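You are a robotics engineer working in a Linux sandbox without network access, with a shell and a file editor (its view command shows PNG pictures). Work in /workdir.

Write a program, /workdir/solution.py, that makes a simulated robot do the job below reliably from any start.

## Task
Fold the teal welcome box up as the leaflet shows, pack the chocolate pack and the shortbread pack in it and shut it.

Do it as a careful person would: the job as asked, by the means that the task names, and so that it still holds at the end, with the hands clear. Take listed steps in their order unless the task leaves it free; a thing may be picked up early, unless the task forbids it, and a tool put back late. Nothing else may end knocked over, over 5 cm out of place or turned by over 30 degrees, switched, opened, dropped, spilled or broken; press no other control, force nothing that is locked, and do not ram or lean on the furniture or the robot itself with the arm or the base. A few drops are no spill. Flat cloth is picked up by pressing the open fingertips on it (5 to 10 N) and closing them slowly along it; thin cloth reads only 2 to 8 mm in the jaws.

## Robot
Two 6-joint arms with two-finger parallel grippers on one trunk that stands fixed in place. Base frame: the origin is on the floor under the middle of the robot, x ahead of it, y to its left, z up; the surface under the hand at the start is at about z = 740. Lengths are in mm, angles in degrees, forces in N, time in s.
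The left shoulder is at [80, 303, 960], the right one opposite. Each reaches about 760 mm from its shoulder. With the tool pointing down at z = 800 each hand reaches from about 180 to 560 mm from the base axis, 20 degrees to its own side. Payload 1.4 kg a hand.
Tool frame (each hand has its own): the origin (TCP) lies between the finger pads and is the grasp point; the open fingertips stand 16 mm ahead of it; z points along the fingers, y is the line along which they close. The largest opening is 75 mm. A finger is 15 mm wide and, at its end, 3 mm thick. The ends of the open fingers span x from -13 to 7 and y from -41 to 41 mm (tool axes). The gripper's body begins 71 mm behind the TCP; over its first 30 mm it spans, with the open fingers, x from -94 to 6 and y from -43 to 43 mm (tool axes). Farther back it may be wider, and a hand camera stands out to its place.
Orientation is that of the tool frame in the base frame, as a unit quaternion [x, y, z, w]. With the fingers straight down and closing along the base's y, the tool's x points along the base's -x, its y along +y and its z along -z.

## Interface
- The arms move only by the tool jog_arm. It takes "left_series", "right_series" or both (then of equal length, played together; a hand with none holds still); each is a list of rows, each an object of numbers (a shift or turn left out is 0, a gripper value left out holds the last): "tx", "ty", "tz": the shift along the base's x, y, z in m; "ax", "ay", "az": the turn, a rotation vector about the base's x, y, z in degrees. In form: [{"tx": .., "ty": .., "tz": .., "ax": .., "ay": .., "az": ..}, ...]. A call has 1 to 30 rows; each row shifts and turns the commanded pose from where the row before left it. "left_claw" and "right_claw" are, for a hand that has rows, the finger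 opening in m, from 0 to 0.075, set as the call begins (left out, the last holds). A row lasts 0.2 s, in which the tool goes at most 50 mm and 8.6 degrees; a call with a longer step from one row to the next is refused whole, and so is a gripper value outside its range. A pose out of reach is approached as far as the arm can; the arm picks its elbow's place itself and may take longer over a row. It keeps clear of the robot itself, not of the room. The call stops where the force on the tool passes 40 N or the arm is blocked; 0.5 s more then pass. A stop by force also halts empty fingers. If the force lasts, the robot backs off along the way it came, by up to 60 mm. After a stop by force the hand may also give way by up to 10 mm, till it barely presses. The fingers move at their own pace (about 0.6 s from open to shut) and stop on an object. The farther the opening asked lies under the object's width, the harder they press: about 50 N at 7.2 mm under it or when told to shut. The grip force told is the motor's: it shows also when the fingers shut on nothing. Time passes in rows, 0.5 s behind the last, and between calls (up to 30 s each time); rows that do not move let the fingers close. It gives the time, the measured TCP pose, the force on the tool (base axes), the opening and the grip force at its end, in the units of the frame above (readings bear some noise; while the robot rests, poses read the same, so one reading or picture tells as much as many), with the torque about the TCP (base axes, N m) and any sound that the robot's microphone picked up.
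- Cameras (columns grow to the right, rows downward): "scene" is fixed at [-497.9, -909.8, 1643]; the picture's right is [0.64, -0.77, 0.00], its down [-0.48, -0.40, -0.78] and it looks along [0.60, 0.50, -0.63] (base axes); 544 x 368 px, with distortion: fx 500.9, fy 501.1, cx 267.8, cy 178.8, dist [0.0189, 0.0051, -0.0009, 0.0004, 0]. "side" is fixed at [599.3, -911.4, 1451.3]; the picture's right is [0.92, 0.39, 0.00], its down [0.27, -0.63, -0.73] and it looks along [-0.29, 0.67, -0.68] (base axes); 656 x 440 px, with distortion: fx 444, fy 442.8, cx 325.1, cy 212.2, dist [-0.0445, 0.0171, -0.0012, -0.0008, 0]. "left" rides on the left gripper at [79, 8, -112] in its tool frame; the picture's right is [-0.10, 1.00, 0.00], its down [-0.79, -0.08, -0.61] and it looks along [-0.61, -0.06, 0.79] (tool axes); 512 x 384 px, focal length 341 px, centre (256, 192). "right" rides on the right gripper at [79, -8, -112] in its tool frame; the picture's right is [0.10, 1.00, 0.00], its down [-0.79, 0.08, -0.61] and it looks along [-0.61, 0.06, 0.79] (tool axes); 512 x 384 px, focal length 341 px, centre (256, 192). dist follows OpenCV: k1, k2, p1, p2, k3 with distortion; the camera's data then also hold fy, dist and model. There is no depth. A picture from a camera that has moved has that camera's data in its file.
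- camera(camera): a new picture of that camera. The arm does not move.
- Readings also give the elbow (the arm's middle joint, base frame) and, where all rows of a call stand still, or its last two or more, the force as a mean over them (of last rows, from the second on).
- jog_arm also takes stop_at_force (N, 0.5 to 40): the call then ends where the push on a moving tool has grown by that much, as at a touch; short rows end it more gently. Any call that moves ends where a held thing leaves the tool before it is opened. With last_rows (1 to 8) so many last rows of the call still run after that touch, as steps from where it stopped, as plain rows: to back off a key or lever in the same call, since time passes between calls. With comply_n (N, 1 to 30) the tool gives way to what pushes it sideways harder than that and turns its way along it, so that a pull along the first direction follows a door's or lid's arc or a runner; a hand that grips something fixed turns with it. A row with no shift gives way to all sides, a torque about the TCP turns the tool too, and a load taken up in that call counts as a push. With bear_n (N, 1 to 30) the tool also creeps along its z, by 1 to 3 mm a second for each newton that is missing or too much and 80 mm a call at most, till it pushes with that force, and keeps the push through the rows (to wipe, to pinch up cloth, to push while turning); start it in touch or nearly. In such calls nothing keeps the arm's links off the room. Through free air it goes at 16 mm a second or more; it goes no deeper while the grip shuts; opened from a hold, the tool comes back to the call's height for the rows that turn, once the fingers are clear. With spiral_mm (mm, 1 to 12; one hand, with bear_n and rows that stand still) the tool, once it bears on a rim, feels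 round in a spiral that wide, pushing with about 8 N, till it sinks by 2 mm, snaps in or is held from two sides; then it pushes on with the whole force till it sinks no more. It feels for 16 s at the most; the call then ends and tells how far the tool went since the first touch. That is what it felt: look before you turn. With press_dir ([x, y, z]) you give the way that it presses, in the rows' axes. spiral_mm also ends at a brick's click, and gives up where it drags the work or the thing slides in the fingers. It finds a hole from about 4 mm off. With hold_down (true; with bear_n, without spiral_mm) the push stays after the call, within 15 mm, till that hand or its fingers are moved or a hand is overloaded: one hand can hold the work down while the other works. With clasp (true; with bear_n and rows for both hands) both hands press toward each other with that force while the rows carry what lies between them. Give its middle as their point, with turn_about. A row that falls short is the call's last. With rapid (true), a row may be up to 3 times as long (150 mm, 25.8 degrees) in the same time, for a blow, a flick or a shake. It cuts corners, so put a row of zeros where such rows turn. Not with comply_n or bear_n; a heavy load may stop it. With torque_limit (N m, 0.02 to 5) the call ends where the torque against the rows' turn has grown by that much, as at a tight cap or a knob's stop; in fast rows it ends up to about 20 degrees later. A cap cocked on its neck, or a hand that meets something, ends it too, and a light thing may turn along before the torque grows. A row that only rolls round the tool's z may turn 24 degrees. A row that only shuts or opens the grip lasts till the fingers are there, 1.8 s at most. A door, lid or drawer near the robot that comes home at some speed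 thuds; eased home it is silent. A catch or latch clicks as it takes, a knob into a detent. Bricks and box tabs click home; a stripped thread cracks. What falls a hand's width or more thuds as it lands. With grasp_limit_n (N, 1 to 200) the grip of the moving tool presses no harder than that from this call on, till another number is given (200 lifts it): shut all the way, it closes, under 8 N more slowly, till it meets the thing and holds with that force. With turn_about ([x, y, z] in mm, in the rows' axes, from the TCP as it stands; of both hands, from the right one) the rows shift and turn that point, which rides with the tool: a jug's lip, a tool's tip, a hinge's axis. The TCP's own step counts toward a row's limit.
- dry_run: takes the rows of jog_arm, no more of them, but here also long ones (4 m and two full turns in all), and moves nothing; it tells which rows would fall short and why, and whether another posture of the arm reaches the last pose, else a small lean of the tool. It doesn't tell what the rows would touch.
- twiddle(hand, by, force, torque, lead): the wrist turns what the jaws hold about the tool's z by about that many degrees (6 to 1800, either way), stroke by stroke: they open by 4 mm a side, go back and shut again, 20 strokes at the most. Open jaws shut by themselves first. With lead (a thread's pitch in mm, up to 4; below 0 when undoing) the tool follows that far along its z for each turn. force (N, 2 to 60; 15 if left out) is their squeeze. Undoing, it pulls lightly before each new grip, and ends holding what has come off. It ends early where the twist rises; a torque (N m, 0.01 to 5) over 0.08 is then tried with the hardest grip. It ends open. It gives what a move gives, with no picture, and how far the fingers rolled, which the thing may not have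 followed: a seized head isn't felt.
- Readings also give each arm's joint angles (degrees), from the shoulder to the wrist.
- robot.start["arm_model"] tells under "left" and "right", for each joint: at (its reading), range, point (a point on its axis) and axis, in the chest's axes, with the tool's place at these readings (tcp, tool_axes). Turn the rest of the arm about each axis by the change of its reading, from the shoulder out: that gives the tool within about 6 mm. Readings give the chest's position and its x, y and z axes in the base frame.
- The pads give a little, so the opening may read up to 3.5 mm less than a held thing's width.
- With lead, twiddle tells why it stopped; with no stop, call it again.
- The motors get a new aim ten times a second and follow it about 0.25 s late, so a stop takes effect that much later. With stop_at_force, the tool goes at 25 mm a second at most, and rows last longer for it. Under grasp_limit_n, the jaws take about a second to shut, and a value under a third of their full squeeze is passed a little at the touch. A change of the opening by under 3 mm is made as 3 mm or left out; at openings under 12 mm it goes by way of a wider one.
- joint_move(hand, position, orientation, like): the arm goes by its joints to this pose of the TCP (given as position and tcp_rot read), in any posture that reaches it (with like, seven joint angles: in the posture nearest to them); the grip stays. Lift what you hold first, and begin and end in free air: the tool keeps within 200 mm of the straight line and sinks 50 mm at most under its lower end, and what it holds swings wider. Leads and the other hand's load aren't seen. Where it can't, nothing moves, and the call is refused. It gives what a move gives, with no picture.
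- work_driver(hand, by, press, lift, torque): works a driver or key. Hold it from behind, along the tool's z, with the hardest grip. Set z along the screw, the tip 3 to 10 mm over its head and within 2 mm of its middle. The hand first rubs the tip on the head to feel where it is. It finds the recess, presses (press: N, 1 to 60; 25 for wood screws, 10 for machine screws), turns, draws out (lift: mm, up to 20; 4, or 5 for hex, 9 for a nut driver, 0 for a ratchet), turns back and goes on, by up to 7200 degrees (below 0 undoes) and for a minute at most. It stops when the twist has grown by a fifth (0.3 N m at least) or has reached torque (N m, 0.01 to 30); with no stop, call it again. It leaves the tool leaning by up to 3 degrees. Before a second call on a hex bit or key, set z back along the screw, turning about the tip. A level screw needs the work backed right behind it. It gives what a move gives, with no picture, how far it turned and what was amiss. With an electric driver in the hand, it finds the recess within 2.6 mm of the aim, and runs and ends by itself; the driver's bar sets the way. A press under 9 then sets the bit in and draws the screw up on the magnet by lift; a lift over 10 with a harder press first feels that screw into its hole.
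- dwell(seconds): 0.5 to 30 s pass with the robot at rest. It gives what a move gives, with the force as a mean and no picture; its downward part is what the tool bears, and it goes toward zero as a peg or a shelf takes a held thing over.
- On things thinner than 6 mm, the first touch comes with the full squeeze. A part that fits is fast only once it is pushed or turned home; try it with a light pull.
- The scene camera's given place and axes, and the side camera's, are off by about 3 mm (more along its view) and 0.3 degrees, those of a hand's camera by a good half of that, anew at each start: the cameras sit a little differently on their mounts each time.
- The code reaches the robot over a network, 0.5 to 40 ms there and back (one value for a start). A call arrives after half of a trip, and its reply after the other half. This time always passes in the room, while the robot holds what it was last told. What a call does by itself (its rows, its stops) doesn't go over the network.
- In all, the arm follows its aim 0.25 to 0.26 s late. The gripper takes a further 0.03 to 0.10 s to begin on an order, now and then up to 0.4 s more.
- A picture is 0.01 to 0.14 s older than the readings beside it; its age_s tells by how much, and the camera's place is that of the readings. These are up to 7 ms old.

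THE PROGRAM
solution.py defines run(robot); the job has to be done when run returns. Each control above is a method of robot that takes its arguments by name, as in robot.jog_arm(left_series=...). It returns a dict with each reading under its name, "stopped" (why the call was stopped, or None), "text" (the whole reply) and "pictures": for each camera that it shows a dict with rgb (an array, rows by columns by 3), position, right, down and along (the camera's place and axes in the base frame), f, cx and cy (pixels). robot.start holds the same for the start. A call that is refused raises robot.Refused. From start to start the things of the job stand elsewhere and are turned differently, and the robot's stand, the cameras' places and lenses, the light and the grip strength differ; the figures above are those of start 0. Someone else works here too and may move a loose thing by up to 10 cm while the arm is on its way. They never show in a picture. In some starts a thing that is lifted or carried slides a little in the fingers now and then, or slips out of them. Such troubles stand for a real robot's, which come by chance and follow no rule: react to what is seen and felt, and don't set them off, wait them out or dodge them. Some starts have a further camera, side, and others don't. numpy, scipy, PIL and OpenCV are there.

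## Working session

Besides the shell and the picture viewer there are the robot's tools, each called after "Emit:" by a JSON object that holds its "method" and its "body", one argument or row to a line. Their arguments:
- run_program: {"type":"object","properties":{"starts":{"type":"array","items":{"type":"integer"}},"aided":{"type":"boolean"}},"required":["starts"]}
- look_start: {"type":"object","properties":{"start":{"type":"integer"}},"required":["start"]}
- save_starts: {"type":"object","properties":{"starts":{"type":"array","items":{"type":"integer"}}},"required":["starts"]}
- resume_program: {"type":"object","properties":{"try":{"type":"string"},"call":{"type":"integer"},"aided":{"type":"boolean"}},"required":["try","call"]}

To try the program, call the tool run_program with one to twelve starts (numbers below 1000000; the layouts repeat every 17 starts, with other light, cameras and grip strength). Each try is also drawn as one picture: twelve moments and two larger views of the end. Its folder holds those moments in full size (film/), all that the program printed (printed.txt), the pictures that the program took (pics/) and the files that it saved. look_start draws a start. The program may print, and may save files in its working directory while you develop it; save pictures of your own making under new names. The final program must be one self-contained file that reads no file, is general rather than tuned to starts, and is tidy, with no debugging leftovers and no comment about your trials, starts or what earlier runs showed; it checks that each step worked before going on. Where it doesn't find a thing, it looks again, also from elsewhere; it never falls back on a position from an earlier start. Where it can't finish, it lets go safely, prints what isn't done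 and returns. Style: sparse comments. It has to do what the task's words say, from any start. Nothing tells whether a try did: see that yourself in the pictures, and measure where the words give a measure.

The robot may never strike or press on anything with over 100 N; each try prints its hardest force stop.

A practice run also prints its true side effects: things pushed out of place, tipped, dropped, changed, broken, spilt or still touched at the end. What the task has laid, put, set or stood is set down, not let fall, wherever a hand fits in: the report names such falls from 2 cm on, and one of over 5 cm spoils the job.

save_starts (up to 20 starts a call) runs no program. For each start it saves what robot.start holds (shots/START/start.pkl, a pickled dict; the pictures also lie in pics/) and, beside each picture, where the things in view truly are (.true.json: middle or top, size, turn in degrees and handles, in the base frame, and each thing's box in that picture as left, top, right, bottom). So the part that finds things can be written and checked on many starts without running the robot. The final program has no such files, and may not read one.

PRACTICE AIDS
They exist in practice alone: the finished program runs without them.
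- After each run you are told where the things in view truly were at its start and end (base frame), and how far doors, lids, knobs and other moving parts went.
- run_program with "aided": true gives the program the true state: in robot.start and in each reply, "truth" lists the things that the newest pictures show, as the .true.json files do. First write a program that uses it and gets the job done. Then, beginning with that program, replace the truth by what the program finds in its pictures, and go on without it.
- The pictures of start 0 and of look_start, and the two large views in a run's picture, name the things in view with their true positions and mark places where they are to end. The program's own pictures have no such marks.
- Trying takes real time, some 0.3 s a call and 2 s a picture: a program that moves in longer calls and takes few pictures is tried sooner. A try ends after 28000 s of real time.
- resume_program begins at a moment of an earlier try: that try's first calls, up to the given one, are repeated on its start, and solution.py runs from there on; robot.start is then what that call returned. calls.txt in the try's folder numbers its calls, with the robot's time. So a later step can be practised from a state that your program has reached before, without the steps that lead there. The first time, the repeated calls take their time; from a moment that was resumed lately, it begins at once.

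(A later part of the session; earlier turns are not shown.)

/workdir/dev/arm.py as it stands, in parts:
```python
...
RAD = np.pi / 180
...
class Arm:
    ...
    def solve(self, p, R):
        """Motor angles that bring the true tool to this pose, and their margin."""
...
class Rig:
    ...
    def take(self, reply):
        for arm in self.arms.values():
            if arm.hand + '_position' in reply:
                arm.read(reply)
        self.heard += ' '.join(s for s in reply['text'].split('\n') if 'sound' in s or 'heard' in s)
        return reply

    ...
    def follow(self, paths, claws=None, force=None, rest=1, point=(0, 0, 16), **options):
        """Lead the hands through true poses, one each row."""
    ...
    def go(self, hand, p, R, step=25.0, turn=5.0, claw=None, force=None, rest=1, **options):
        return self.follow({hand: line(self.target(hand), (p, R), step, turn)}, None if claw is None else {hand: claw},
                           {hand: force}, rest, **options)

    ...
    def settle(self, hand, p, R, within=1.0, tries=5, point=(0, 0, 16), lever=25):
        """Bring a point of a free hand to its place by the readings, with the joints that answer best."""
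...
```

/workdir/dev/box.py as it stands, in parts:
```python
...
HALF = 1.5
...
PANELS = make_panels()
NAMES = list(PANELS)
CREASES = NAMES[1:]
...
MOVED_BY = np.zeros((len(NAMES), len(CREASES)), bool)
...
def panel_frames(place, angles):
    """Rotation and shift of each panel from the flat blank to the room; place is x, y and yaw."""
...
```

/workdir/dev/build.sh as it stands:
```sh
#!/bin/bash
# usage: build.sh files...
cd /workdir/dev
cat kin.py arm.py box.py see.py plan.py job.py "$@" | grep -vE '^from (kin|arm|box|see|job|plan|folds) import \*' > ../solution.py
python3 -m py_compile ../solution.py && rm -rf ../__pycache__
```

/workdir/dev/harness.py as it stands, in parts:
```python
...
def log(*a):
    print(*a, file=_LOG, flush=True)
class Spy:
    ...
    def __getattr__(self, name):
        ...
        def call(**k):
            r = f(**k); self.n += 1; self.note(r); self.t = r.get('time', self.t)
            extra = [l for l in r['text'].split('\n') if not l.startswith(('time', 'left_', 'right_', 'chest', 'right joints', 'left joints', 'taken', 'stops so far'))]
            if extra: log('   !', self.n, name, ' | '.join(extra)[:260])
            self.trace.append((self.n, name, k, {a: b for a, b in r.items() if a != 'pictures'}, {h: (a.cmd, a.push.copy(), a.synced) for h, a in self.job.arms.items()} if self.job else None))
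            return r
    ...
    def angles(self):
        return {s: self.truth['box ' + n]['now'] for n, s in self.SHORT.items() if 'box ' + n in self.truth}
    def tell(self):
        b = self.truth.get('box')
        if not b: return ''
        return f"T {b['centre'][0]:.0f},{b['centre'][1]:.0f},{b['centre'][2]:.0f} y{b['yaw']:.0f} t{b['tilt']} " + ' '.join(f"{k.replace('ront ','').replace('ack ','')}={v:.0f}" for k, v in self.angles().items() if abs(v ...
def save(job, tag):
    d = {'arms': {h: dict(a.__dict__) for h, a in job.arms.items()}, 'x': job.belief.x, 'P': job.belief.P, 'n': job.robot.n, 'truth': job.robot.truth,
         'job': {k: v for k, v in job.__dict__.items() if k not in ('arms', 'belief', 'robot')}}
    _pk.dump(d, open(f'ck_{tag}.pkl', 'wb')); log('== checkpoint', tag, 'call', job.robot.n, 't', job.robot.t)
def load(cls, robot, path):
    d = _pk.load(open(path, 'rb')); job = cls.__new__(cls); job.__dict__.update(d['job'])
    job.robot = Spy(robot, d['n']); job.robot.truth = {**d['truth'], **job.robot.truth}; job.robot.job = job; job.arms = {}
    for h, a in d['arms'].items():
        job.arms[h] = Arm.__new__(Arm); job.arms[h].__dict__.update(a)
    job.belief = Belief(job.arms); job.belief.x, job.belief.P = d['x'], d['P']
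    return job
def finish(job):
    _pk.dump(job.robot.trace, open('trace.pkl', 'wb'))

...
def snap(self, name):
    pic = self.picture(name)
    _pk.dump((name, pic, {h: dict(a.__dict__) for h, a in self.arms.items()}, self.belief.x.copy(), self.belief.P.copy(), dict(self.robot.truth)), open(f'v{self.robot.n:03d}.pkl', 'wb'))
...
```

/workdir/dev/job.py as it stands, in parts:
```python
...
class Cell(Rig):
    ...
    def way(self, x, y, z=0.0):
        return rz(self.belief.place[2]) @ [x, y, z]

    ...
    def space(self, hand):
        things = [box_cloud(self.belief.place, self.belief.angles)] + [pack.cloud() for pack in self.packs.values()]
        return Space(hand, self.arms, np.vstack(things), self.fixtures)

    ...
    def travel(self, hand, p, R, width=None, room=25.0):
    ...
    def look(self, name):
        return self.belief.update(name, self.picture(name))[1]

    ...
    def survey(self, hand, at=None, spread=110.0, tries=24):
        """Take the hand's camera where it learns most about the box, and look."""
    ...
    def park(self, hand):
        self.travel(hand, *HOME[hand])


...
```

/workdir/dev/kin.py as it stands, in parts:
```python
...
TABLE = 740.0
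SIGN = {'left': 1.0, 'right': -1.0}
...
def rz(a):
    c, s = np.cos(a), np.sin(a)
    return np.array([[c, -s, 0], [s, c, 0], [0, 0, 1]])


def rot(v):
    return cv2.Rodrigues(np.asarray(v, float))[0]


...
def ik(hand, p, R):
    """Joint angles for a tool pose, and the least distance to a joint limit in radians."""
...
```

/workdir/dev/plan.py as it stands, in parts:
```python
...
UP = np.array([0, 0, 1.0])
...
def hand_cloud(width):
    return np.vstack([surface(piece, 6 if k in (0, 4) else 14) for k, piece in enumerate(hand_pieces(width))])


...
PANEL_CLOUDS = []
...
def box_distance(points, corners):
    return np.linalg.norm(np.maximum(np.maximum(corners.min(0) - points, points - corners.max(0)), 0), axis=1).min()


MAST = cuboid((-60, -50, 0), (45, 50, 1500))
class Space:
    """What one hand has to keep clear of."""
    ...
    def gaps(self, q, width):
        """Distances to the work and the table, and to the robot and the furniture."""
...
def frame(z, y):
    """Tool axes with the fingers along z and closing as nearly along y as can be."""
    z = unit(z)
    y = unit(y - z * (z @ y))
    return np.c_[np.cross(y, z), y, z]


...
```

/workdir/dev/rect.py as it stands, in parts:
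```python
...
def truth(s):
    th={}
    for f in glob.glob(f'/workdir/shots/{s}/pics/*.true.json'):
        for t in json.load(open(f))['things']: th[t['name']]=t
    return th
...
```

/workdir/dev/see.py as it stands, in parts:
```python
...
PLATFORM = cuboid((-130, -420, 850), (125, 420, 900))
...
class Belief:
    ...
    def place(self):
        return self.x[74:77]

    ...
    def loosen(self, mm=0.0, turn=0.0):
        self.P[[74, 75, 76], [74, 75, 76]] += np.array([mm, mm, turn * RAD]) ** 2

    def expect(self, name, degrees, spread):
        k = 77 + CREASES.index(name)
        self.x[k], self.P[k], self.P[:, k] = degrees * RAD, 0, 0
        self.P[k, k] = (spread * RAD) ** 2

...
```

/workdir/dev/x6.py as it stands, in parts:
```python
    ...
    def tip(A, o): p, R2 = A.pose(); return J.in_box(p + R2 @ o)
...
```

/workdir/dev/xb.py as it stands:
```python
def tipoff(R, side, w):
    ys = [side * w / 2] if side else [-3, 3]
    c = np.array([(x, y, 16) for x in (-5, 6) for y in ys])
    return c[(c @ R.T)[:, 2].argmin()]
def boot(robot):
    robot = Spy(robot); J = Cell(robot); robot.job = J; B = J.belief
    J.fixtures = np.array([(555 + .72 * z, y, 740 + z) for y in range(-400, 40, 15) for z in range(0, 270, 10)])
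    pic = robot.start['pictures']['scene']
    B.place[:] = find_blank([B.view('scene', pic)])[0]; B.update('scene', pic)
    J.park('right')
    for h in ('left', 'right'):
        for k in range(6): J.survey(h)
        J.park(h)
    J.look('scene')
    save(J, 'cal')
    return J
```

```bash
cd /workdir/runs; cat $(ls -d * | tail -1)/log.txt
```

```text
0.49108618162834033
at [-132.9   24.9   28.7] [-12.4  -2.4   1. ] [-0.3  2.  -1.8  1.9  1.5 -1.3] T 340,-27,741 y178 t0 side-=59
fold 128 [-76.2  29.5  22.4] [8.4 0.7 2.9] [1.4 0.9 2.  3.8 0.2 2.2] T 340,-27,741 y178 t0 side-=134
wait [-76.2  29.5  22.4] [8.4 0.7 2.9] [1.4 0.9 2.  3.8 0.2 2.2] T 339,-27,741 y178 t0 side-=136 fear-=-2 bear-=-2
  free [-134.5   25.5   30.9] [-12.7  -3.5   0.6] [-0.2  2.2 -1.8  1.8  1.5 -1. ] T 339,-27,741 y178 t0 side-=81 fear-=-1 bear-=-1
fold 128 [-67.6  30.8  27.8] [10.5  1.   5.4] [ 1.2  1.6  1.8  1.9 -0.2  1.1] T 339,-27,741 y178 t0 side-=138 fear-=-6 bear-=-6
  free [-133.1   25.    30.7] [-13.7  -2.4   0.8] [-0.3  2.4 -2.2  2.   1.4 -0.9] T 339,-27,741 y178 t0 side-=81
fold 128 [-67.9  30.1  27.1] [10.5  0.   6.9] [ 1.2  1.7  1.4  2.5 -0.3  1.1] T 339,-27,741 y178 t0 side-=138 fear-=-6 bear-=-6
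  free [-133.3   24.9   30.8] [-12.5  -3.2   1. ] [-0.2  2.1 -1.6  1.5  1.3 -1.1] T 339,-27,741 y178 t0 side-=82
fold 128 [-67.6  29.8  27.7] [ 9.2 -0.9  6.8] [ 1.3  1.5  1.9  1.8 -0.5  1.3] T 339,-27,741 y178 t0 side-=138 fear-=-5 bear-=-5
  free [-134.2   24.2   30.3] [-12.3  -3.3   1.4] [-0.2  1.8 -1.2  1.4  1.2 -1. ] T 339,-27,741 y178 t0 side-=82
fold 128 [-68.8  30.4  26.2] [10.5  0.   5.8] [ 1.4  1.6  1.5  2.7 -0.4  1.1] T 339,-27,741 y178 t0 side-=138 fear-=-6 bear-=-6
  free [-133.2   25.5   30.1] [-12.9  -2.5   0.8] [-0.2  2.3 -2.1  1.9  1.4 -0.9] T 339,-27,741 y178 t0 side-=82
fold 128 [-68.7  30.1  27.1] [7.6 0.6 5.1] [ 1.3  1.5  1.8  2.2 -0.4  1.5] T 339,-27,741 y178 t0 side-=137 fear-=-5 bear-=-5
wait [-68.7  30.1  27.1] [7.6 0.6 5.1] [ 1.3  1.5  1.8  2.2 -0.4  1.5] T 339,-27,741 y178 t0 side-=138 fear-=-7 bear-=-7
  free [-132.7   26.3   29.2] [-8.9 -1.9  0.7] [-0.1  1.9 -1.6  1.3  1.3 -0.8] T 339,-27,741 y178 t0 side-=82
fold 100 [-88.8  29.2  32.5] [12.7  1.5 -4. ] [ 1.  -2.   0.9  1.6  0.7  1.6] T 339,-27,741 y178 t0 side-=107
  free [-132.9   25.4   28.9] [-13.8  -3.7   1.6] [-0.1  2.  -2.   1.9  1.1 -0.9] T 339,-27,741 y178 t0 side-=82
fold 100 [-88.7  29.2  33.2] [13.7  1.4 -3.4] [ 1.1 -2.2  1.4  0.9  0.6  1.5] T 339,-27,741 y178 t0 side-=106
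  free [-133.1   24.1   30.6] [-12.8  -2.7   1.4] [-0.2  1.9 -1.4  1.4  1.1 -1.2] T 339,-27,741 y178 t0 side-=82
fold 138 [-65.3  30.9  25.7] [10.5  0.8  7.6] [ 1.6  1.8  2.8  1.5 -1.1  1.6] T 339,-27,741 y178 t0 side-=141 fear-=-13 bear-=-13
wait [-65.3  30.9  25.7] [10.5  0.8  7.6] [ 1.6  1.8  2.8  1.5 -1.1  1.6] T 339,-27,741 y178 t0 side-=144 fear-=-23 bear-=-23
  free [-133.6   26.2   30.1] [-12.9  -2.6   1.3] [-0.1  2.2 -2.   1.8  1.4 -0.9] T 339,-27,741 y178 t0 side-=86 fear-=-10 bear-=-10
== checkpoint end call 116 t 313.1
```

```bash
cd /workdir/runs; cat 013*/log.txt | cut -c1-200; echo; cat 012*/log.txt | cut -c1-200 | head -20
```

```text
lean in [-64.8   1.6  -2.4] out [-139.6    2.1   -5.1] w 74.8 0.2 [ 9.7  0.6 19.4] T 354,-44,741 y177 t0 
pinch in [-70.6   1.2  -1.8] out [-138.4    2.    -3.3] w 67.8 12.4 [ 3.2 -1.  18.4] T 355,-44,741 y177 t0 side-=2
20 in [-68.8   2.5  -2.7] out [-129.8    2.8   15.9] w 63.8 10.9 [ 6.5  0.3 19.3] T 355,-44,741 y177 t0 side-=28
   ! 42 jog_arm stops so far: 1 | stopped in row 5 (right hand): the arm was blocked (hand on something outside); the commanded pose is now the measured one
36 in [-78.1   1.3   5.1] out [-110.3    1.    27. ] w 38.9 0.0 [ 0.  -0.7  0.9] T 352,-45,741 y177 t0 side-=16
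   ! 43 joint_move stops so far: 1
   ! 44 jog_arm stops so far: 1
ease in [-78.6   9.1   3.3] out [-84.2   9.    6.9] w 6.6 0.1 [ 1.5 -0.3  5.3] T 352,-45,741 y177 t0 side-=16
   ! 45 jog_arm stops so far: 1
open in [-81.    6.2   2.8] out [-145.8    7.4   40.1] w 74.8 0.0 [-4.7 -2.   7.3] T 352,-42,741 y177 t0 side-=16
   ! 46 jog_arm stops so far: 1
back in [-76.8  -0.8   7. ] out [-151.7   -0.9    9.5] w 75.0 0.0 [-11.1  -3.5   2.5] T 353,-40,741 y177 t0 side-=16
== checkpoint regrip call 48 t 94.5
   ! 49 jog_arm stops so far: 1
   ! 50 jog_arm stops so far: 1
press in [-76.4  -0.4  -0.4] out [-151.2   -0.7    1.6] w 74.8 0.1 [-6.5 -0.9 15.2] T 353,-40,741 y177 t0 side-=16
   ! 51 jog_arm stops so far: 1
pinch in [-78.8  -0.1  -0.5] out [-140.    -0.7   -0.1] w 61.2 9.0 [-3.1 -0.2 16. ] T 354,-41,741 y177 t0 side-=16
   ! 52 jog_arm stops so far: 1
8 in [-78.   -0.7  -0.3] out [-138.5   -1.3    5.4] w 60.7 6.5 [ 5.6  1.7 17.8] T 354,-41,741 y177 t0 side-=22
   ! 53 jog_arm stops so far: 1
14 in [-81.2  -0.4  -0.3] out [-135.4   -0.6   11.2] w 55.4 8.7 [ 3.6  1.  18.3] T 353,-41,741 y177 t0 side-=30
   ! 54 jog_arm stops so far: 1
20 in [-79.6   0.2  -0.9] out [-132.     0.    15.3] w 54.8 5.3 [ 3.   0.7 19.3] T 353,-41,741 y177 t0 side-=37
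   ! 55 jog_arm stops so far: 1
ease in [-88.4   0.    2.7] out [-130.1    0.1   16.8] w 44.0 8.6 [ 1.6 -1.   9.3] T 347,-42,741 y177 t0 side-=24
   ! 56 jog_arm stops so far: 1
open in [-87.3  -2.1   2.3] out [-159.7   -1.8   21.1] w 74.8 0.1 [-7.  -3.   6.4] T 347,-42,741 y177 t0 side-=16
   ! 57 jog_arm stops so far: 1
back in [-85.1  -1.4   6.6] out [-160.    -1.     8.7] w 75.0 0.0 [-11.6  -3.3   2.2] T 347,-42,741 y177 t0 side-=16
   ! 58 jog_arm stops so far: 1
press in [-83.   -0.2   1.8] out [-158.    -0.3    2.9] w 75.0 0.5 [0.1 1.6 8.5] T 347,-42,741 y177 t0 side-=16
   ! 59 jog_arm stops so far: 1
w40 in [-91.1  -0.7   2.7] out [-132.9   -0.9    3.9] w 41.8 9.7 [ 8.3  1.5 10.5] T 348,-41,741 y177 t0 side-=20
   ! 60 jog_arm stops so far: 1
w30 in [-99.3  -2.3   7.3] out [-130.5   -2.1    9. ] w 31.2 9.3 [ 7.8  0.2 12.8] T 348,-41,741 y177 t0 side-=27
   ! 61 jog_arm stops so far: 1
w20 in [-102.6   -3.    12.3] out [-127.    -2.6   14.1] w 24.4 23.2 [ 7.3 -1.2 14.2] T 348,-41,741 y177 t0 side-=34
   ! 62 jog_arm stops so far: 1
w13 in [-104.1   -2.9   15.8] out [-124.    -2.5   17.5] w 20.0 40.1 [ 3.5 -2.9 14.4] T 347,-41,741 y177 t0 side-=39
   ! 63 jog_arm stops so far: 1
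w0 in [-103.8   -2.6   25.2] out [-114.9   -2.3   26.1] w 11.2 57.7 [ 4.6 -2.2 18.9] T 347,-41,741 y177 t0 side-=55
== checkpoint shut call 63 t 116.6
   ! 64 jog_arm stops so far: 1
10 in [-99.9  -2.   27.6] out [-109.9   -1.8   29.2] w 10.1 57.3 [ 2.9 -2.9 22.5] T 347,-40,741 y177 t0 side-=62
   ! 65 jog_arm stops so far: 1
   ! 66 jog_arm stops so far: 1
  free in [-74.8   2.2   4.7] out [-114.6    2.7    6.1] w 39.8 0.1 [1.1 0.2 6.1] T 331,-43,741 y178 t0 side-=26 lid=-1
   ! 67 jog_arm stops so far: 1
   ! 68 jog_arm stops so far: 1
20 in [-94.5 -16.7  29. ] out [-96.3 -16.7  29.7] w 2.0 57.6 [-4.5 -1.  19.8] T 370,-19,741 y176 t0 side-=110
   ! 69 jog_arm stops so far: 1
   ! 70 jog_arm stops so far: 1
  free in [-80.2  -5.7   2.1] out [-120.1   -5.5    5.6] w 40.0 0.0 [1.4 0.4 5.4] T 360,-20,741 y175 t0 side-=67
   ! 71 jog_arm stops so far: 1
   ! 72 jog_arm stops so far: 1
27 in [-89.7  -3.9   1.5] out [-91.7  -3.9   2.5] w 2.2 57.7 [4.1 2.1 9.5] T 355,-24,741 y177 t0 side-=114
   ! 73 jog_arm stops so far: 1
   ! 74 jog_arm stops so far: 1
  free in [-73.7  -3.    1.4] out [-113.4   -3.     4.5] w 39.8 0.1 [-6.1 -2.8  5.1] T 344,-24,741 y178 t0 side-=60
   ! 75 jog_arm stops so far: 1
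   ! 76 jog_arm stops so far: 1
   ! 77 dwell stops so far: 1
wait in [-69.7  -2.5   2.2] out [-109.6   -2.9    4.3] w 40.0 0.0 [-5.2 -2.3  6.7] T 339,-26,741 y179 t0 side-=60
   ! 78 jog_arm stops so far: 1
up in [-70.7  -1.4  82.2] out [-110.7   -1.7   84.4] w 40.0 0.1 [-0.4 -0.4 -4. ] T 339,-26,742 y179 t0 side-=59
== checkpoint end call 80 t 166.9

pinch in [-72.5   1.1  -0.2] out [-141.4    0.9   -2.4] w 68.9 6.2 [-5.9 -2.1 14.8] [-0.4  5.1  2.   1.1 -3.  -2. ] T 354,-44,741 y177 t0 
0 in [-69.    2.4  -3.1] out [-137.4    2.1   -6.2] w 68.4 3.8 [-3.1 -2.6 24.9] [ 0.9  7.8  4.4  6.1 -4.7 -0.3] T 354,-44,741 y177 t0 
2 in [-67.3   2.7  -4.1] out [-135.7    2.2   -5.2] w 68.4 3.2 [10.3 -0.2 25.8] [ 1.4  7.4  6.7  4.9 -5.2  0.7] T 354,-44,741 y177 t0 side-=2
 close in [-67.2   2.6  -4.1] out [-135.4    2.2   -4.9] w 68.2 17.7 [ 9.8  0.6 26.3] [ 1.4  7.7  6.2  5.4 -5.1  0.6] T 354,-44,741 y177 t0 side-=3
6 in [-66.5   3.1  -3.8] out [-134.2    2.7    0.5] w 67.8 16.1 [10.8  0.  26.3] [ 1.4  7.8  6.1  7.8 -4.   1.1] T 354,-44,741 y177 t0 side-=9
10 in [-65.9   2.9  -4.1] out [-132.7    2.4    4.6] w 67.3 13.0 [ 9.7  0.7 25.9] [ 1.5  7.7  6.3  9.7 -3.1  1.7] T 354,-44,741 y177 t0 side-=15
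14 in [-65.2   3.1  -4.2] out [-130.8    2.5    8.8] w 66.9 10.6 [ 9.4  1.4 25.4] [ 1.4  7.4  7.  10.7 -1.8  2.1] T 354,-44,741 y177 t0 side-=20
 close in [-67.7   3.4  -4.3] out [-127.6    3.2    7.9] w 61.2 0.1 [10.   1.2 24.9] [ 1.4  7.6  6.4 11.5 -1.5  1.8] T 352,-44,741 y177 t0 side-=4
== checkpoint held call 48 t 87.6
   ! 49 jog_arm stops so far: 1 | stopped in row 3 (right hand): the arm was blocked (hand on something outside); the commanded pose is now the measured one
open in [-74.5  -0.1   3.1] out [-147.     0.6   21.5] w 74.8 0.0 [-0.6 -1.8  4.3] [ 1.6  8.4  6.8 13.1 -0.5  1.8] T 352,-44,741 y177 t0 side-=4
   ! 50 dwell stops so far: 1
wait in [-74.5  -0.1   3.1] out [-147.     0.6   21.5] w 74.8 0.0 [-0.6 -1.8  4.3] [ 1.6  8.4  6.8 13.1 -0.5  1.8] T 352,-44,741 y177 t0 side-=4
   ! 51 joint_move stops so far: 1
   ! 52 jog_arm stops so far: 1
up in [-72.5   0.4  60.8] out [-138.7    0.9   96. ] w 75.0 0.0 [ 7.3  4.2 -1.4] [ 0.6 -1.7  1.3 -1.8 -1.4 -0.9] T 351,-44,741 y177 t0 side-=4
== checkpoint end call 52 t 102.1
```

```bash
cd /workdir/dev; cat > f1.py <<'EOF'
from plan import *
np.set_printoptions(precision=0, suppress=True, linewidth=200)
def spot(pl,x,y,z): return rz(pl[2])@[x,y,z]+[pl[0],pl[1],TABLE]
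CRE={'side+':((91.5,0),(1,0),49,60),'side-':((-91.5,0),(-1,0),49,60),'inner':((0,-137.4),(0,-1),48,25),'flap':((0,283.7),(0,1),41,55),'wing+':((87.2,222),(1,0),41,30),'wing-':((-87.2,222),(-1,0),41,30)}
def ev(pl,name,hand,flip,lam,s,angles):
    at,o,L,_=CRE[name]; out=rz(pl[2])@[*o,0]; ax=np.cross(out,UP); O=spot(pl,*at,1.5)+s*ax
    m=9; c=999; low=999
    for a in angles:
        d=np.cos(a*RAD)*out+np.sin(a*RAD)*UP
        R=frame(-d*np.cos(lam*RAD)+ax*np.sin(lam*RAD), flip*np.cross(d,ax))
        p=O+d*(L-18)-R@[0,0,16]
        q,mm=ik(hand,p,R); m=min(m,mm)
        cl=hand_cloud(3)@R.T+p
        c=min(c,box_distance(cl,PLATFORM),box_distance(cl,MAST)); low=min(low,cl[:,2].min()-TABLE)
    return m/RAD,c,low
for pl in [(350,-30),(380,-30),(350,50),(380,50),(330,0)]:
    pl=(*pl,np.pi); print(pl)
    for name in CRE:
        top={'side':140,'inne':120}.get(name[:4],150)
        for hand in SIGN:
            res=[(ev(pl,name,hand,f,l,s,np.linspace(85,top,4)),f,l,s) for f in (1,-1) for l in (-30,-15,0,15,30) for s in (-CRE[name][3],0,CRE[name][3])]
            res=[r for r in res if r[0][1]>20 and r[0][2]>6] or res
            b=max(res,key=lambda r:min(r[0][0],25)-.2*abs(r[2])-.02*abs(r[3]))
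            print('  ',name,hand,np.array(b[0]),b[1:],end=' |')
        print()
EOF
python3 f1.py
```

```text
(350, -30, 3.141592653589793)
   side+ left [19. 74. 16.] (-1, -30, 0) |   side+ right [18. 75. 16.] (1, 30, 0) |
   side- left [30. 96. 17.] (1, 15, -60) |   side- right [ 26. 107.  18.] (-1, 0, 60) |
   inner left [32. 82. 24.] (1, 15, 0) |   inner right [32. 54. 22.] (1, 30, 0) |
   flap left [-78.  76.   9.] (1, 0, 55) |   flap right [28. 64.  9.] (-1, 0, 55) |
   wing+ left [-78.  81.   9.] (1, 0, 30) |   wing+ right [-4. 81.  9.] (-1, 0, 0) |
   wing- left [-54.  91.   9.] (-1, 0, -30) |   wing- right [ 8. 91.  9.] (-1, 0, -30) |
(380, -30, 3.141592653589793)
   side+ left [  8. 104.  16.] (-1, -30, 0) |   side+ right [  9. 104.  16.] (1, 30, 0) |
   side- left [ 34. 128.  16.] (1, 30, -60) |   side- right [ 30. 126.  17.] (-1, -15, 60) |
   inner left [ 30. 112.  24.] (1, 15, 0) |   inner right [31. 59. 22.] (1, 30, -25) |
   flap left [-83. 106.   9.] (1, 0, 55) |   flap right [25. 94.  9.] (-1, 0, 55) |
   wing+ left [-90. 111.   9.] (1, 0, 30) |   wing+ right [-11. 111.   9.] (-1, 0, 0) |
   wing- left [-66. 120.   9.] (-1, 0, -30) |   wing- right [ 13. 120.   9.] (-1, 0, -30) |
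(350, 50, 3.141592653589793)
   side+ left [19. 74. 16.] (-1, -30, -60) |   side+ right [19. 75. 16.] (1, 30, 0) |
   side- left [ 28. 107.  18.] (1, 0, -60) |   side- right [24. 96. 17.] (-1, -15, 60) |
   inner left [ 29. 119.  25.] (1, 0, 0) |   inner right [10. 23. 21.] (-1, 30, -25) |
   flap left [-35.  76.   9.] (1, 0, 55) |   flap right [24. 27.  8.] (-1, -15, 55) |
   wing+ left [-45.  81.   9.] (1, 0, 30) |   wing+ right [-4. 81.  9.] (-1, 0, -30) |
   wing- left [-23.  91.   9.] (-1, 0, -30) |   wing- right [27. 91.  9.] (-1, 0, -30) |
(380, 50, 3.141592653589793)
   side+ left [  9. 104.  16.] (-1, -30, 0) |   side+ right [  9. 104.  16.] (1, 30, -60) |
   side- left [ 33. 126.  17.] (1, 15, -60) |   side- right [ 30. 128.  16.] (-1, -30, 60) |
   inner left [ 25. 149.  25.] (1, 0, 0) |   inner right [ 6. 53. 21.] (-1, 30, -25) |
   flap left [-41. 106.   9.] (1, 0, 55) |   flap right [23. 57.  8.] (-1, -15, 55) |
   wing+ left [-58. 111.   9.] (1, 0, 30) |   wing+ right [-12. 111.   9.] (-1, 0, -30) |
   wing- left [-33. 120.   9.] (-1, 0, -30) |   wing- right [ 27. 120.   9.] (-1, 0, -30) |
(330, 0, 3.141592653589793)
   side+ left [25. 54. 16.] (-1, -30, 0) |   side+ right [25. 55. 16.] (1, 30, 0) |
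   side- left [26. 87. 18.] (1, 0, -60) |   side- right [26. 87. 18.] (-1, 0, 60) |
   inner left [25. 74. 25.] (1, 0, -25) |   inner right [20. 34. 22.] (1, 30, 0) |
   flap left [-59.  56.   9.] (1, 0, 55) |   flap right [32. 62.  8.] (-1, -15, 0) |
   wing+ left [-58.  61.   9.] (1, 0, 30) |   wing+ right [ 1. 61.  9.] (-1, 0, 0) |
   wing- left [-34.  71.   9.] (-1, 0, -30) |   wing- right [13. 71.  9.] (-1, 0, -30) |
```

```bash
cd /workdir/dev; cat > folds.py <<'EOF'
from job import *

# ---------------------------------------------------------------- folding

LENGTH = {'side': 49.2, 'inner': 48.1, 'flap': 40.8, 'wing': 40.8}
PLACES = {'side': (0, -35, 35), 'inner': (0, -18, 18), 'flap': (0, -40, 40), 'wing': (222, 205, 240)}


class Pinch:
    """One finger stands on the flat card behind a crease while the other draws the panel up and over by its edge."""

    def __init__(self, cell, name, hand, flip, lean, shift):
        self.hand, self.flip = hand, flip
        _, at, axis, _ = PANELS[name]
        self.length = LENGTH[name.strip('+-')]
        self.axis = cell.way(*axis)
        self.out = np.cross(UP, self.axis)
        self.origin = cell.spot(*(np.add(at, np.abs(axis) * shift)), HALF)
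        self.R = frame(-UP + np.tan(lean * RAD) * self.axis, -flip * self.out)
        self.corner = 0.5 + (-5.5 if self.R[2, 0] > 0.05 else 5.5 if self.R[2, 0] < -0.05 else 0)
        self.back = 73 - self.length

    def point(self, width):
        return np.array([self.corner, self.flip * (width / 2 + 3), 16])

    def pose(self, roll, width, height=0.0):
        R = rot(self.axis * roll * RAD) @ self.R
        return self.origin - self.back * self.out + (HALF + height) * UP - R @ self.point(width), R

    def edge(self, roll, angle):
        """The opening at which the finger meets the panel's edge, and how far behind the tip it does."""
        turn, roll = (angle - roll) * RAD, roll * RAD
        return (self.length * np.cos(turn) + self.back * np.cos(roll) - HALF * np.sin(roll) - 3,
                self.length * np.sin(turn) - self.back * np.sin(roll) - HALF * np.cos(roll))

    def carried(self, roll, depth):
        """The panel's angle if its edge stays this far behind the tip."""
        sine = (depth + self.back * np.sin(roll * RAD) + HALF * np.cos(roll * RAD)) / self.length
        return roll + np.arcsin(min(sine, 1)) / RAD

    def outline(self):
        return [(*self.pose(*state), state[1]) for state in ((-2, 75, 30), (-2, 75), (30, 60), (30, 15))]
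EOF
cat > x7.py <<'EOF'
def rate(J, hand, poses, space):
    arm = J.arms[hand]; margin, work, rest = 9, 99, 99
    qs = [arm.solve(p, R) for p, R, w in poses]
    margin = min(m for q, m in qs) / RAD
    if margin < 5: return -99, (margin,)
    for (p, R, w), (q, m) in zip(poses, qs):
        local = hand_cloud(round(w)); cloud = local @ R.T + p
        work = min(work, space.things.query(cloud, distance_upper_bound=40)[0].min(), cloud[local[:, 2] < -20, 2].min() - TABLE)
        rest = min(rest, space.gaps(q, w)[1])
    return min(margin / 22, work / 18, rest / 35, 1), (margin, work, rest)
def raised_space(J, hand, skip):
    Rs, ts = panel_frames(J.belief.place, J.belief.angles)
    cl = np.vstack([c @ R.T + t for n, c, R, t in zip(NAMES, PANEL_CLOUDS, Rs, ts) if n not in skip] + [[[3000, 0, 900]]])
    return Space(hand, J.arms, cl[cl[:, 2] > TABLE + 8], J.fixtures)
def plan_pinch(J, name, hands=SIGN):
    res = []
    skip = [n for n in NAMES[1:] if MOVED_BY[NAMES.index(n), CREASES.index(name)]]
    for hand in hands:
        sp = raised_space(J, hand, skip)
        for flip in (1, -1):
            for lean in (-25, -12, 12, 25):
                for k, s in enumerate(PLACES[name.strip('+-')]):
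                    P = Pinch(J, name, hand, flip, lean, s)
                    sc, info = rate(J, hand, P.outline(), sp)
                    res.append((sc - .02 * (k > 0) - .001 * abs(lean), (hand, flip, lean, s), info))
    res.sort(key=lambda r: -r[0])
    log(name, [(round(r[0], 2), r[1], np.round(r[2])) for r in res[:3]])
    return res[0][1]
def do_pinch(J, name, opt, stages=3):
    robot = J.robot; P = Pinch(J, name, *opt); h = P.hand; A = J.arms[h]
    def uv(o): p, R = A.pose(); d = p + R @ o - P.origin; return np.array([d @ P.out, d[2]])
    def st(tag): log(tag, 'in', uv(P.point(A.width)), 'out', uv([P.corner, -P.flip * A.width / 2, 16]), 'w', A.width, robot.trace[-1][3].get(h + '_grip_force'), robot.tell())
    J.travel(h, *P.pose(-2, 75, 35), 75)
    J.go(h, *P.pose(-2, 75, 14 if J.belief.angle(name) > 5 else 6), 10); e = J.settle(h, *P.pose(-2, 75, 6), point=P.point(0) * [1, 0, 1], lever=40); st(f'above {e:.1f}')
    J.go(h, *P.pose(-2, 75, -3), 3); st('touch')
    F = -16 * UP - 4 * P.out
    def move(states, claw=None, force=F, **k): return J.follow({h: [P.pose(r, w, -1) for r, w in states]}, None if claw is None else {h: claw}, {h: force}, point=P.point(states[-1][1]), **k)
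    angle = J.belief.angle(name)
    for top in (18, 30, 30)[3 - stages:]:
        move([(-1, 75)], force=-8 * UP); move([(-.5, 75)]); st('press')
        w0, depth = P.edge(-2, angle)
        rolls = np.linspace(-.5, top, int(top / 4) + 2)[1:]
        states = [(r, P.edge(r, P.carried(r, depth))[0]) for r in rolls]
        claw = states[-1][1] - 6
        move([(-.5, w0)], claw, rest=2, grasp_limit_n=9); st(f'pinch {w0:.0f}')
        off = A.width - w0
        move([(r, w + off) for r, w in states]); reached = P.carried(top, depth); st(f'roll {top} -> {reached:.0f} w {states[-1][1] + off:.0f}')
        if reached > 65: break
        robot.dwell(seconds=5); J.take(robot.trace[-1][3]); st('held')
        move([(top, 75)], 75, -12 * UP); st('open')
        move([(r, 75) for r in np.linspace(top, 0, int(top / 5) + 1)[1:]], force=-12 * UP); st('back')
        angle = .52 * reached
    w = A.width
    while w > 12:
        w = max(w - 8, 12); move([(30, w)], w); st(f'shut {w:.0f}')
    robot.dwell(seconds=8); st('held')
    move([(30, 40)], 40, -8 * UP); st('open'); move([(20, 60)], 60, -4 * UP); st('open')
    J.go(h, *P.pose(10, 70, 10), claw=70); J.go(h, *P.pose(5, 70, 70), grasp_limit_n=200); st('up')
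def tell_belief(J):
    J.snap('scene')
    for n, a in J.robot.angles().items(): J.belief.expect(n, a, 1.5)
    b = J.robot.truth['box']; d = np.array(b['centre'][:2]) - J.belief.place[:2]
    J.belief.place[:2] += d; J.belief.place[2] = b['yaw'] * RAD; J.belief.loosen(2, 1)
def run(robot):
    J = load(Cell, robot, '/workdir/runs/008_start10/ck_cal.pkl'); robot = J.robot
    for name in ('side-', 'side+'):
        opt = plan_pinch(J, name); h = opt[0]
        do_pinch(J, name, opt)
        tell_belief(J); J.look(h); J.survey(h); J.park(h); J.look('scene')
        save(J, name)
    finish(J)
EOF
sed -i 's/plan.py job.py "\$@"/plan.py job.py folds.py "$@"/' build.sh; sed -i "s/if not l.startswith(('time'/if not l.startswith(('stops so far', 'time'/" harness.py; ./build.sh harness.py xb.py x7.py
```

```text
(no output)
```

Emit:
{"method": "resume_program", "body": {
  "try": "008_start10",
  "call": 28,
  "aided": true
}}

```text
start 10: the program ran to its end; ended at 217 s after 101 calls; force stops 0; side effects: none; picture: runs/018_start10/film.png
truly, at the start (base frame, mm): teal welcome box middle [354.0, -43.0, 741.0], turned 177.0 degrees; chocolate pack middle [479.0, 314.0, 749.0], turned 81.0 degrees; teal welcome box inside top [354.0, -45.0, 743.0], turned 177.0 degrees; shortbread pack middle [265.0, 203.0, 750.0], turned 0.0 degrees; teal welcome box right side middle [238.0, -37.0, 741.0], turned to 0.0 degrees (shut 90.0, open 0.0); teal welcome box inner wall middle [363.0, 118.0, 741.0], turned to 0.0 degrees (shut 90.0, open 0.0); teal welcome box right front ear middle [244.0, 70.0, 741.0], turned to -0.0 degrees (shut 90.0, open 0.0); teal welcome box wall top middle [362.0, 91.0, 741.0], turned to -0.0 degrees (shut 90.0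, open 0.0); teal welcome box right back ear middle [232.0, -142.0, 741.0], turned to 0.0 degrees (shut 90.0, open 0.0); teal welcome box front wall middle [360.0, 63.0, 741.0], turned to -0.0 degrees (shut 90.0, open 0.0); teal welcome box back wall middle [348.0, -150.0, 741.0], turned to -0.0 degrees (shut 90.0, open 0.0); teal welcome box left side middle [470.0, -50.0, 741.0], turned to 0.0 degrees (shut 90.0, open 0.0); teal welcome box right lid wing middle [237.0, -248.0, 741.0], turned to 0.0 degrees (shut 90.0, open 0.0); teal welcome box left front ear middle [476.0, 57.0, 741.0], turned to -0.0 degrees (shut 90.0, open 0.0); teal welcome box left back ear middle [464.0, -155.0, 741.0], turned to 0.0 degrees (shut 90.0, open 0.0); teal welcome box lid middle [342.0, -250.0, 741.0], turned to 0.0 degrees (shut 90.0, open 0.0)
truly, at the end (base frame, mm): teal welcome box middle [327.0, -42.0, 741.0], turned 178.0 degrees; chocolate pack middle [479.0, 314.0, 749.0], turned 81.0 degrees; teal welcome box inside top [327.0, -43.0, 743.0], turned 178.0 degrees; shortbread pack middle [265.0, 203.0, 750.0], turned 0.0 degrees; teal welcome box lid flap middle [318.0, -345.0, 742.0], turned to 0.0 degrees (shut 90.0, open 0.0); teal welcome box lid middle [321.0, -249.0, 741.0], turned to -0.0 degrees (shut 90.0, open 0.0); teal welcome box right lid wing middle [215.0, -249.0, 742.0], turned to 0.0 degrees (shut 90.0, open 0.0); teal welcome box left lid wing middle [427.0, -255.0, 742.0], turned to 0.0 degrees (shut 90.0, open 0.0); teal welcome box back wall middle [324.0, -148.0, 741.0], turned to 0.0 degrees (shut 90.0, open 0.0); teal welcome box right back ear middle [208.0, -144.0, 742.0], turned to 0.1 degrees (shut 90.0, open 0.0); teal welcome box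 left back ear middle [437.0, -151.0, 754.0], turned to 0.0 degrees (shut 90.0, open 0.0); teal welcome box inner wall middle [332.0, 120.0, 742.0], turned to -0.0 degrees (shut 90.0, open 0.0); teal welcome box wall top middle [331.0, 92.0, 742.0], turned to -0.0 degrees (shut 90.0, open 0.0); teal welcome box front wall middle [330.0, 65.0, 742.0], turned to 0.0 degrees (shut 90.0, open 0.0); teal welcome box right front ear middle [214.0, 69.0, 742.0], turned to 0.6 degrees (shut 90.0, open 0.0); teal welcome box left front ear middle [443.0, 62.0, 754.0], turned to -0.0 degrees (shut 90.0, open 0.0)
truly, parts that move: teal welcome box right side turns from 90 (shut) to 0 (open) degrees: 0 at the start, 0 to 0.1 on the way, 0.1 at the end; teal welcome box inner wall turns from 90 (shut) to 0 (open) degrees: 0 at the start, 0 to 0 on the way, -0 at the end; teal welcome box right front ear turns from 90 (shut) to 0 (open) degrees: -0 at the start, -0 to 0.6 on the way, 0.6 at the end; teal welcome box wall top turns from 90 (shut) to 0 (open) degrees: -0 at the start, -0 to -0 on the way, -0 at the end; teal welcome box right back ear turns from 90 (shut) to 0 (open) degrees: 0 at the start, 0 to 0.1 on the way, 0.1 at the end; teal welcome box front wall turns from 90 (shut) to 0 (open) degrees: -0 at the start, -0 to 0.2 on the way, 0 at the end; teal welcome box back wall turns from 90 (shut) to 0 (open) degrees: -0 at the start, -0 to 0.1 on the way, 0 at the end; teal welcome box left side turns from 90 (shut) to 0 (open) degrees: 0 at the start, 0 to 55.9 on the way, 30 at the end
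```

```bash
cd /workdir/runs; cat $(ls -d * | tail -1)/log.txt | cut -c1-220
```

```text
side- [(0.99, ('right', 1, -12, 0), array([31., 35., 54.])), (0.97, ('right', 1, -25, 0), array([48., 32., 54.])), (0.97, ('right', 1, -12, 35), array([41., 35., 56.]))]
above 4.3 in [-20.8   8.2] out [57.2  7.1] w 75.0 0.0 T 354,-43,741 y177 t0 
touch in [-24.4   1.6] out [53.6 -0.9] w 75.0 0.0 T 354,-43,741 y177 t0 
press in [-26.9  -3.5] out [50.9 -5.3] w 74.8 0.2 T 354,-43,741 y177 t0 
pinch 70 in [-26.7  -3.6] out [46.8 -5.6] w 70.6 13.6 T 354,-43,741 y177 t0 
roll 18 -> 30 w 68 in [-28.2  -4.3] out [38.6 15.9] w 66.7 10.9 T 354,-43,741 y177 t0 side-=28
held in [-28.2  -4.3] out [38.5 16. ] w 66.7 10.5 T 354,-44,741 y177 t0 side-=28
open in [-23.7  -1.3] out [49.8 23. ] w 74.4 0.1 T 354,-44,741 y177 t0 side-=11
back in [-22.3  -1.3] out [55.2  0.4] w 74.6 0.0 T 354,-44,741 y177 t0 side-=11
press in [-23.9  -2.6] out [53.5 -2.8] w 74.4 0.0 T 354,-44,741 y177 t0 side-=11
pinch 68 in [-22.  -3.] out [46.8 -3.8] w 65.8 8.9 T 354,-44,741 y177 t0 side-=11
   ! 47 jog_arm stopped in row 9 (right hand): the arm was blocked (hand on something outside); the commanded pose is now the measured one
roll 30 -> 64 w 56 in [-13.4   2. ] out [32.5 30.4] w 51.0 0.1 T 346,-44,742 y177 t0 side-=31
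held in [-13.4   2. ] out [32.5 30.4] w 51.0 0.1 T 346,-44,742 y177 t0 side-=23
open in [-17.9  -1.4] out [48.4 38.5] w 74.4 0.1 T 345,-44,741 y178 t0 side-=23
back in [-15.5  -1.5] out [62.2  1.3] w 74.8 0.0 T 345,-44,741 y178 t0 side-=23
press in [-17.8  -3.3] out [59.8 -1.9] w 74.6 0.0 T 345,-44,741 y178 t0 side-=23
pinch 61 in [-18.   -3.7] out [34.7 -3.9] w 49.7 9.8 T 345,-44,741 y177 t0 side-=23
   ! 55 jog_arm stopped in row 9 (right hand): the arm was blocked (hand on something outside); the commanded pose is now the measured one
roll 30 -> 86 w 33 in [-13.4   1.3] out [25.3 26. ] w 42.9 7.9 T 342,-44,741 y177 t0 side-=56
   ! 57 jog_arm stopped in row 5 (right hand): the arm was blocked (hand on something outside); the commanded pose is now the measured one
shut 35 in [-19.2   1.5] out [19.7 25.5] w 42.7 7.0 T 336,-45,741 y177 t0 side-=55
   ! 59 jog_arm stopped in row 5 (right hand): the arm was blocked (hand on something outside); the commanded pose is now the measured one
shut 27 in [-21.    2.4] out [17.  25.8] w 41.6 11.9 T 333,-47,741 y177 t0 side-=55
   ! 61 jog_arm stopped in row 5 (right hand): the arm was blocked (hand on something outside); the commanded pose is now the measured one
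shut 19 in [-23.5   2.9] out [13.8 25.7] w 40.7 6.9 T 331,-47,741 y177 t0 side-=56
shut 12 in [-30.4  -4.1] out [ 7.2 18.1] w 40.7 6.6 T 331,-47,741 y177 t0 side-=56
held in [-30.4  -4.1] out [ 7.2 18.1] w 40.7 6.9 T 330,-47,741 y177 t0 side-=56
open in [-24.2   1.2] out [13.5 23.3] w 40.7 7.1 T 331,-47,741 y177 t0 side-=55
open in [-20.4  -0.1] out [38.  22.5] w 59.6 0.1 T 337,-45,741 y177 t0 side-=30
up in [-26.   68.1] out [46.2 74.4] w 69.5 0.0 T 335,-44,741 y177 t0 side-=30
look 70 right 0.87 [333.2 -42.4] 177.3 side-=31 | T 335,-44,741 y177 t0 side-=30
look 72 right 0.99 [333.1 -42.1] 177.3 side-=30 | T 335,-44,741 y177 t0 side-=30
look 74 scene 0.92 [332.4 -40.7] 177.3 side-=30 | T 335,-44,741 y177 t0 side-=30
== checkpoint side- call 74 t 144.2
side+ [(np.float64(0.87), ('right', -1, 12, -35), array([37., 35., 31.])), (np.float64(0.84), ('right', -1, 12, 0), array([39., 35., 30.])), (np.float64(0.83), ('right', -1, 25, -35), array([41., 32., 31.]))]
   ! 75 jog_arm right hand out of reach, approached as far as the arm can: row 16 (row 16: the arm would meet the robot's body; short by 12.0 mm and 2.0 degrees)
   ! 77 jog_arm right hand out of reach, approached as far as the arm can: row 1 (row 1: the arm would meet the robot's body; short by 3.0 mm and 0.0 degrees)
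   ! 78 jog_arm right hand out of reach, approached as far as the arm can: row 1 (row 1: the arm would meet the robot's body; short by 31.0 mm and 3.0 degrees)
   ! 79 jog_arm right hand out of reach, approached as far as the arm can: row 1 (row 1: the arm would meet the robot's body; short by 31.0 mm and 3.0 degrees)
   ! 80 jog_arm right hand out of reach, approached as far as the arm can: row 1 (row 1: the arm would meet the robot's body; short by 32.0 mm and 3.0 degrees)
   ! 81 jog_arm right hand out of reach, approached as far as the arm can: row 1 (row 1: the arm would meet the robot's body; short by 31.0 mm and 3.0 degrees)
   ! 82 jog_arm right hand out of reach, approached as far as the arm can: row 1 (row 1: the arm would meet the robot's body; short by 32.0 mm and 3.0 degrees)
above 30.4 in [-33.8  36.1] out [43.7 33.3] w 74.6 0.1 T 335,-44,741 y177 t0 side-=30
   ! 84 jog_arm right hand out of reach, approached as far as the arm can: row 1 (row 1: the arm would meet the robot's body; short by 5.0 mm and 0.0 degrees)
touch in [-34.6  36.6] out [42.9 33.6] w 74.6 0.1 T 335,-44,741 y177 t0 side-=30
   ! 86 jog_arm right hand out of reach, approached as far as the arm can: row 1 (row 1: the arm would meet the robot's body; short by 25.0 mm and 3.0 degrees)
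   ! 88 jog_arm right hand out of reach, approached as far as the arm can: row 1 (row 1: the arm would meet the robot's body; short by 27.0 mm and 3.0 degrees)
press in [-35.   35.9] out [42.5 33. ] w 74.6 0.1 T 335,-44,741 y177 t0 side-=30
   ! 90 jog_arm right hand out of reach, approached as far as the arm can: row 1 (row 1: the arm would meet the robot's body; short by 21.0 mm and 2.0 degrees)
pinch 70 in [-27.1  29.9] out [37.4 27.8] w 61.6 0.0 T 335,-44,741 y177 t0 side-=30
roll 18 -> 30 w 59 in [-26.4  -1.2] out [34.8 17.1] w 60.9 0.0 T 335,-44,741 y177 t0 side-=30
held in [-26.7  -1.1] out [34.5 17.4] w 60.9 0.1 T 335,-44,741 y177 t0 side-=30
open in [-25.1  -0.6] out [48.4 24.1] w 74.6 0.1 T 335,-44,741 y177 t0 side-=30
   ! 95 jog_arm right hand out of reach, approached as far as the arm can: row 2 (row 2: the arm would meet the robot's body; short by 8.0 mm and 4.0 degrees)
back in [-24.5  -0.7] out [51.6 14.2] w 74.6 0.0 T 335,-44,741 y177 t0 side-=30
   ! 97 jog_arm right hand out of reach, approached as far as the arm can: row 1 (row 1: the arm would meet the robot's body; short by 4.0 mm and 1.0 degrees)
   ! 99 jog_arm right hand out of reach, approached as far as the arm can: row 1 (row 1: the arm would meet the robot's body; short by 27.0 mm and 5.0 degrees)
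press in [-25.4   1.1] out [52.1  8.4] w 74.8 0.0 T 335,-44,741 y177 t0 side-=30
   ! 101 jog_arm right hand out of reach, approached as far as the arm can: row 1 (row 1: the arm would meet the robot's body; short by 32.0 mm and 5.0 degrees)
pinch 68 in [-20.3   1.8] out [38.9  5.7] w 56.3 0.1 T 331,-43,741 y178 t0 side-=30
roll 30 -> 64 w 46 in [-22.3  -2.4] out [25.6 25.3] w 52.4 0.0 T 331,-43,741 y178 t0 side-=30
held in [-22.3  -2.4] out [25.5 25.5] w 52.4 0.2 T 331,-43,741 y178 t0 side-=30
open in [-20.3  -1.1] out [45.4 39.6] w 74.4 0.0 T 331,-43,741 y178 t0 side-=30
   ! 106 jog_arm right hand out of reach, approached as far as the arm can: row 5 (row 5: the arm would meet the robot's body; short by 7.0 mm and 4.0 degrees)
back in [-19.3  -0.7] out [56.5 16.1] w 74.6 0.1 T 331,-43,741 y178 t0 side-=30
   ! 108 jog_arm right hand out of reach, approached as far as the arm can: row 1 (row 1: the arm would meet the robot's body; short by 7.0 mm and 2.0 degrees)
   ! 110 jog_arm right hand out of reach, approached as far as the arm can: row 1 (row 1: the arm would meet the robot's body; short by 13.0 mm and 3.0 degrees)
press in [-20.1   1.4] out [56.8 13.1] w 74.8 0.2 T 331,-43,741 y178 t0 side-=30
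   ! 112 jog_arm right hand out of reach, approached as far as the arm can: row 2 (row 2: the arm would meet the robot's body; short by 22.0 mm and 5.0 degrees)
pinch 61 in [-18.5   0.8] out [46.3  6.4] w 62.0 0.0 T 329,-43,741 y178 t0 side-=30
roll 30 -> 86 w 45 in [-14.9  -2. ] out [21.7 19.8] w 39.6 0.1 T 326,-42,741 y178 t0 side-=30
shut 32 in [-15.1  -2.3] out [14.5 15.5] w 31.5 0.1 T 326,-42,741 y178 t0 side-=30
shut 24 in [-14.9  -2.3] out [ 7.5 11. ] w 23.1 0.1 T 326,-42,741 y178 t0 side-=30
shut 16 in [-15.1  -2.5] out [0.4 6.6] w 15.0 0.1 T 326,-42,741 y178 t0 side-=30
shut 12 in [-15.5  -2.5] out [-3.4  4.6] w 11.0 0.0 T 326,-42,741 y178 t0 side-=30
held in [-15.5  -2.5] out [-3.4  4.6] w 11.0 0.1 T 327,-42,741 y178 t0 side-=30
open in [-14.4  -0.7] out [21.  22.4] w 39.4 0.1 T 327,-42,741 y178 t0 side-=30
open in [-14.2   0.1] out [44.1 24.3] w 60.1 0.0 T 327,-42,741 y178 t0 side-=30
up in [-22.8  69.3] out [49.9 76.1] w 70.0 0.1 T 327,-42,741 y178 t0 side-=30
look 125 right 1.0 [325.  -38.7] 178.7 fear+=1 side-=30 | T 327,-42,741 y178 t0 side-=30
look 127 right 0.55 [324.8 -38.2] 178.5 fear+=1 side-=30 | T 327,-42,741 y178 t0 side-=30
look 129 scene 0.89 [324.3 -37.9] 178.5 side-=30 | T 327,-42,741 y178 t0 side-=30
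== checkpoint side+ call 129 t 217.3
```

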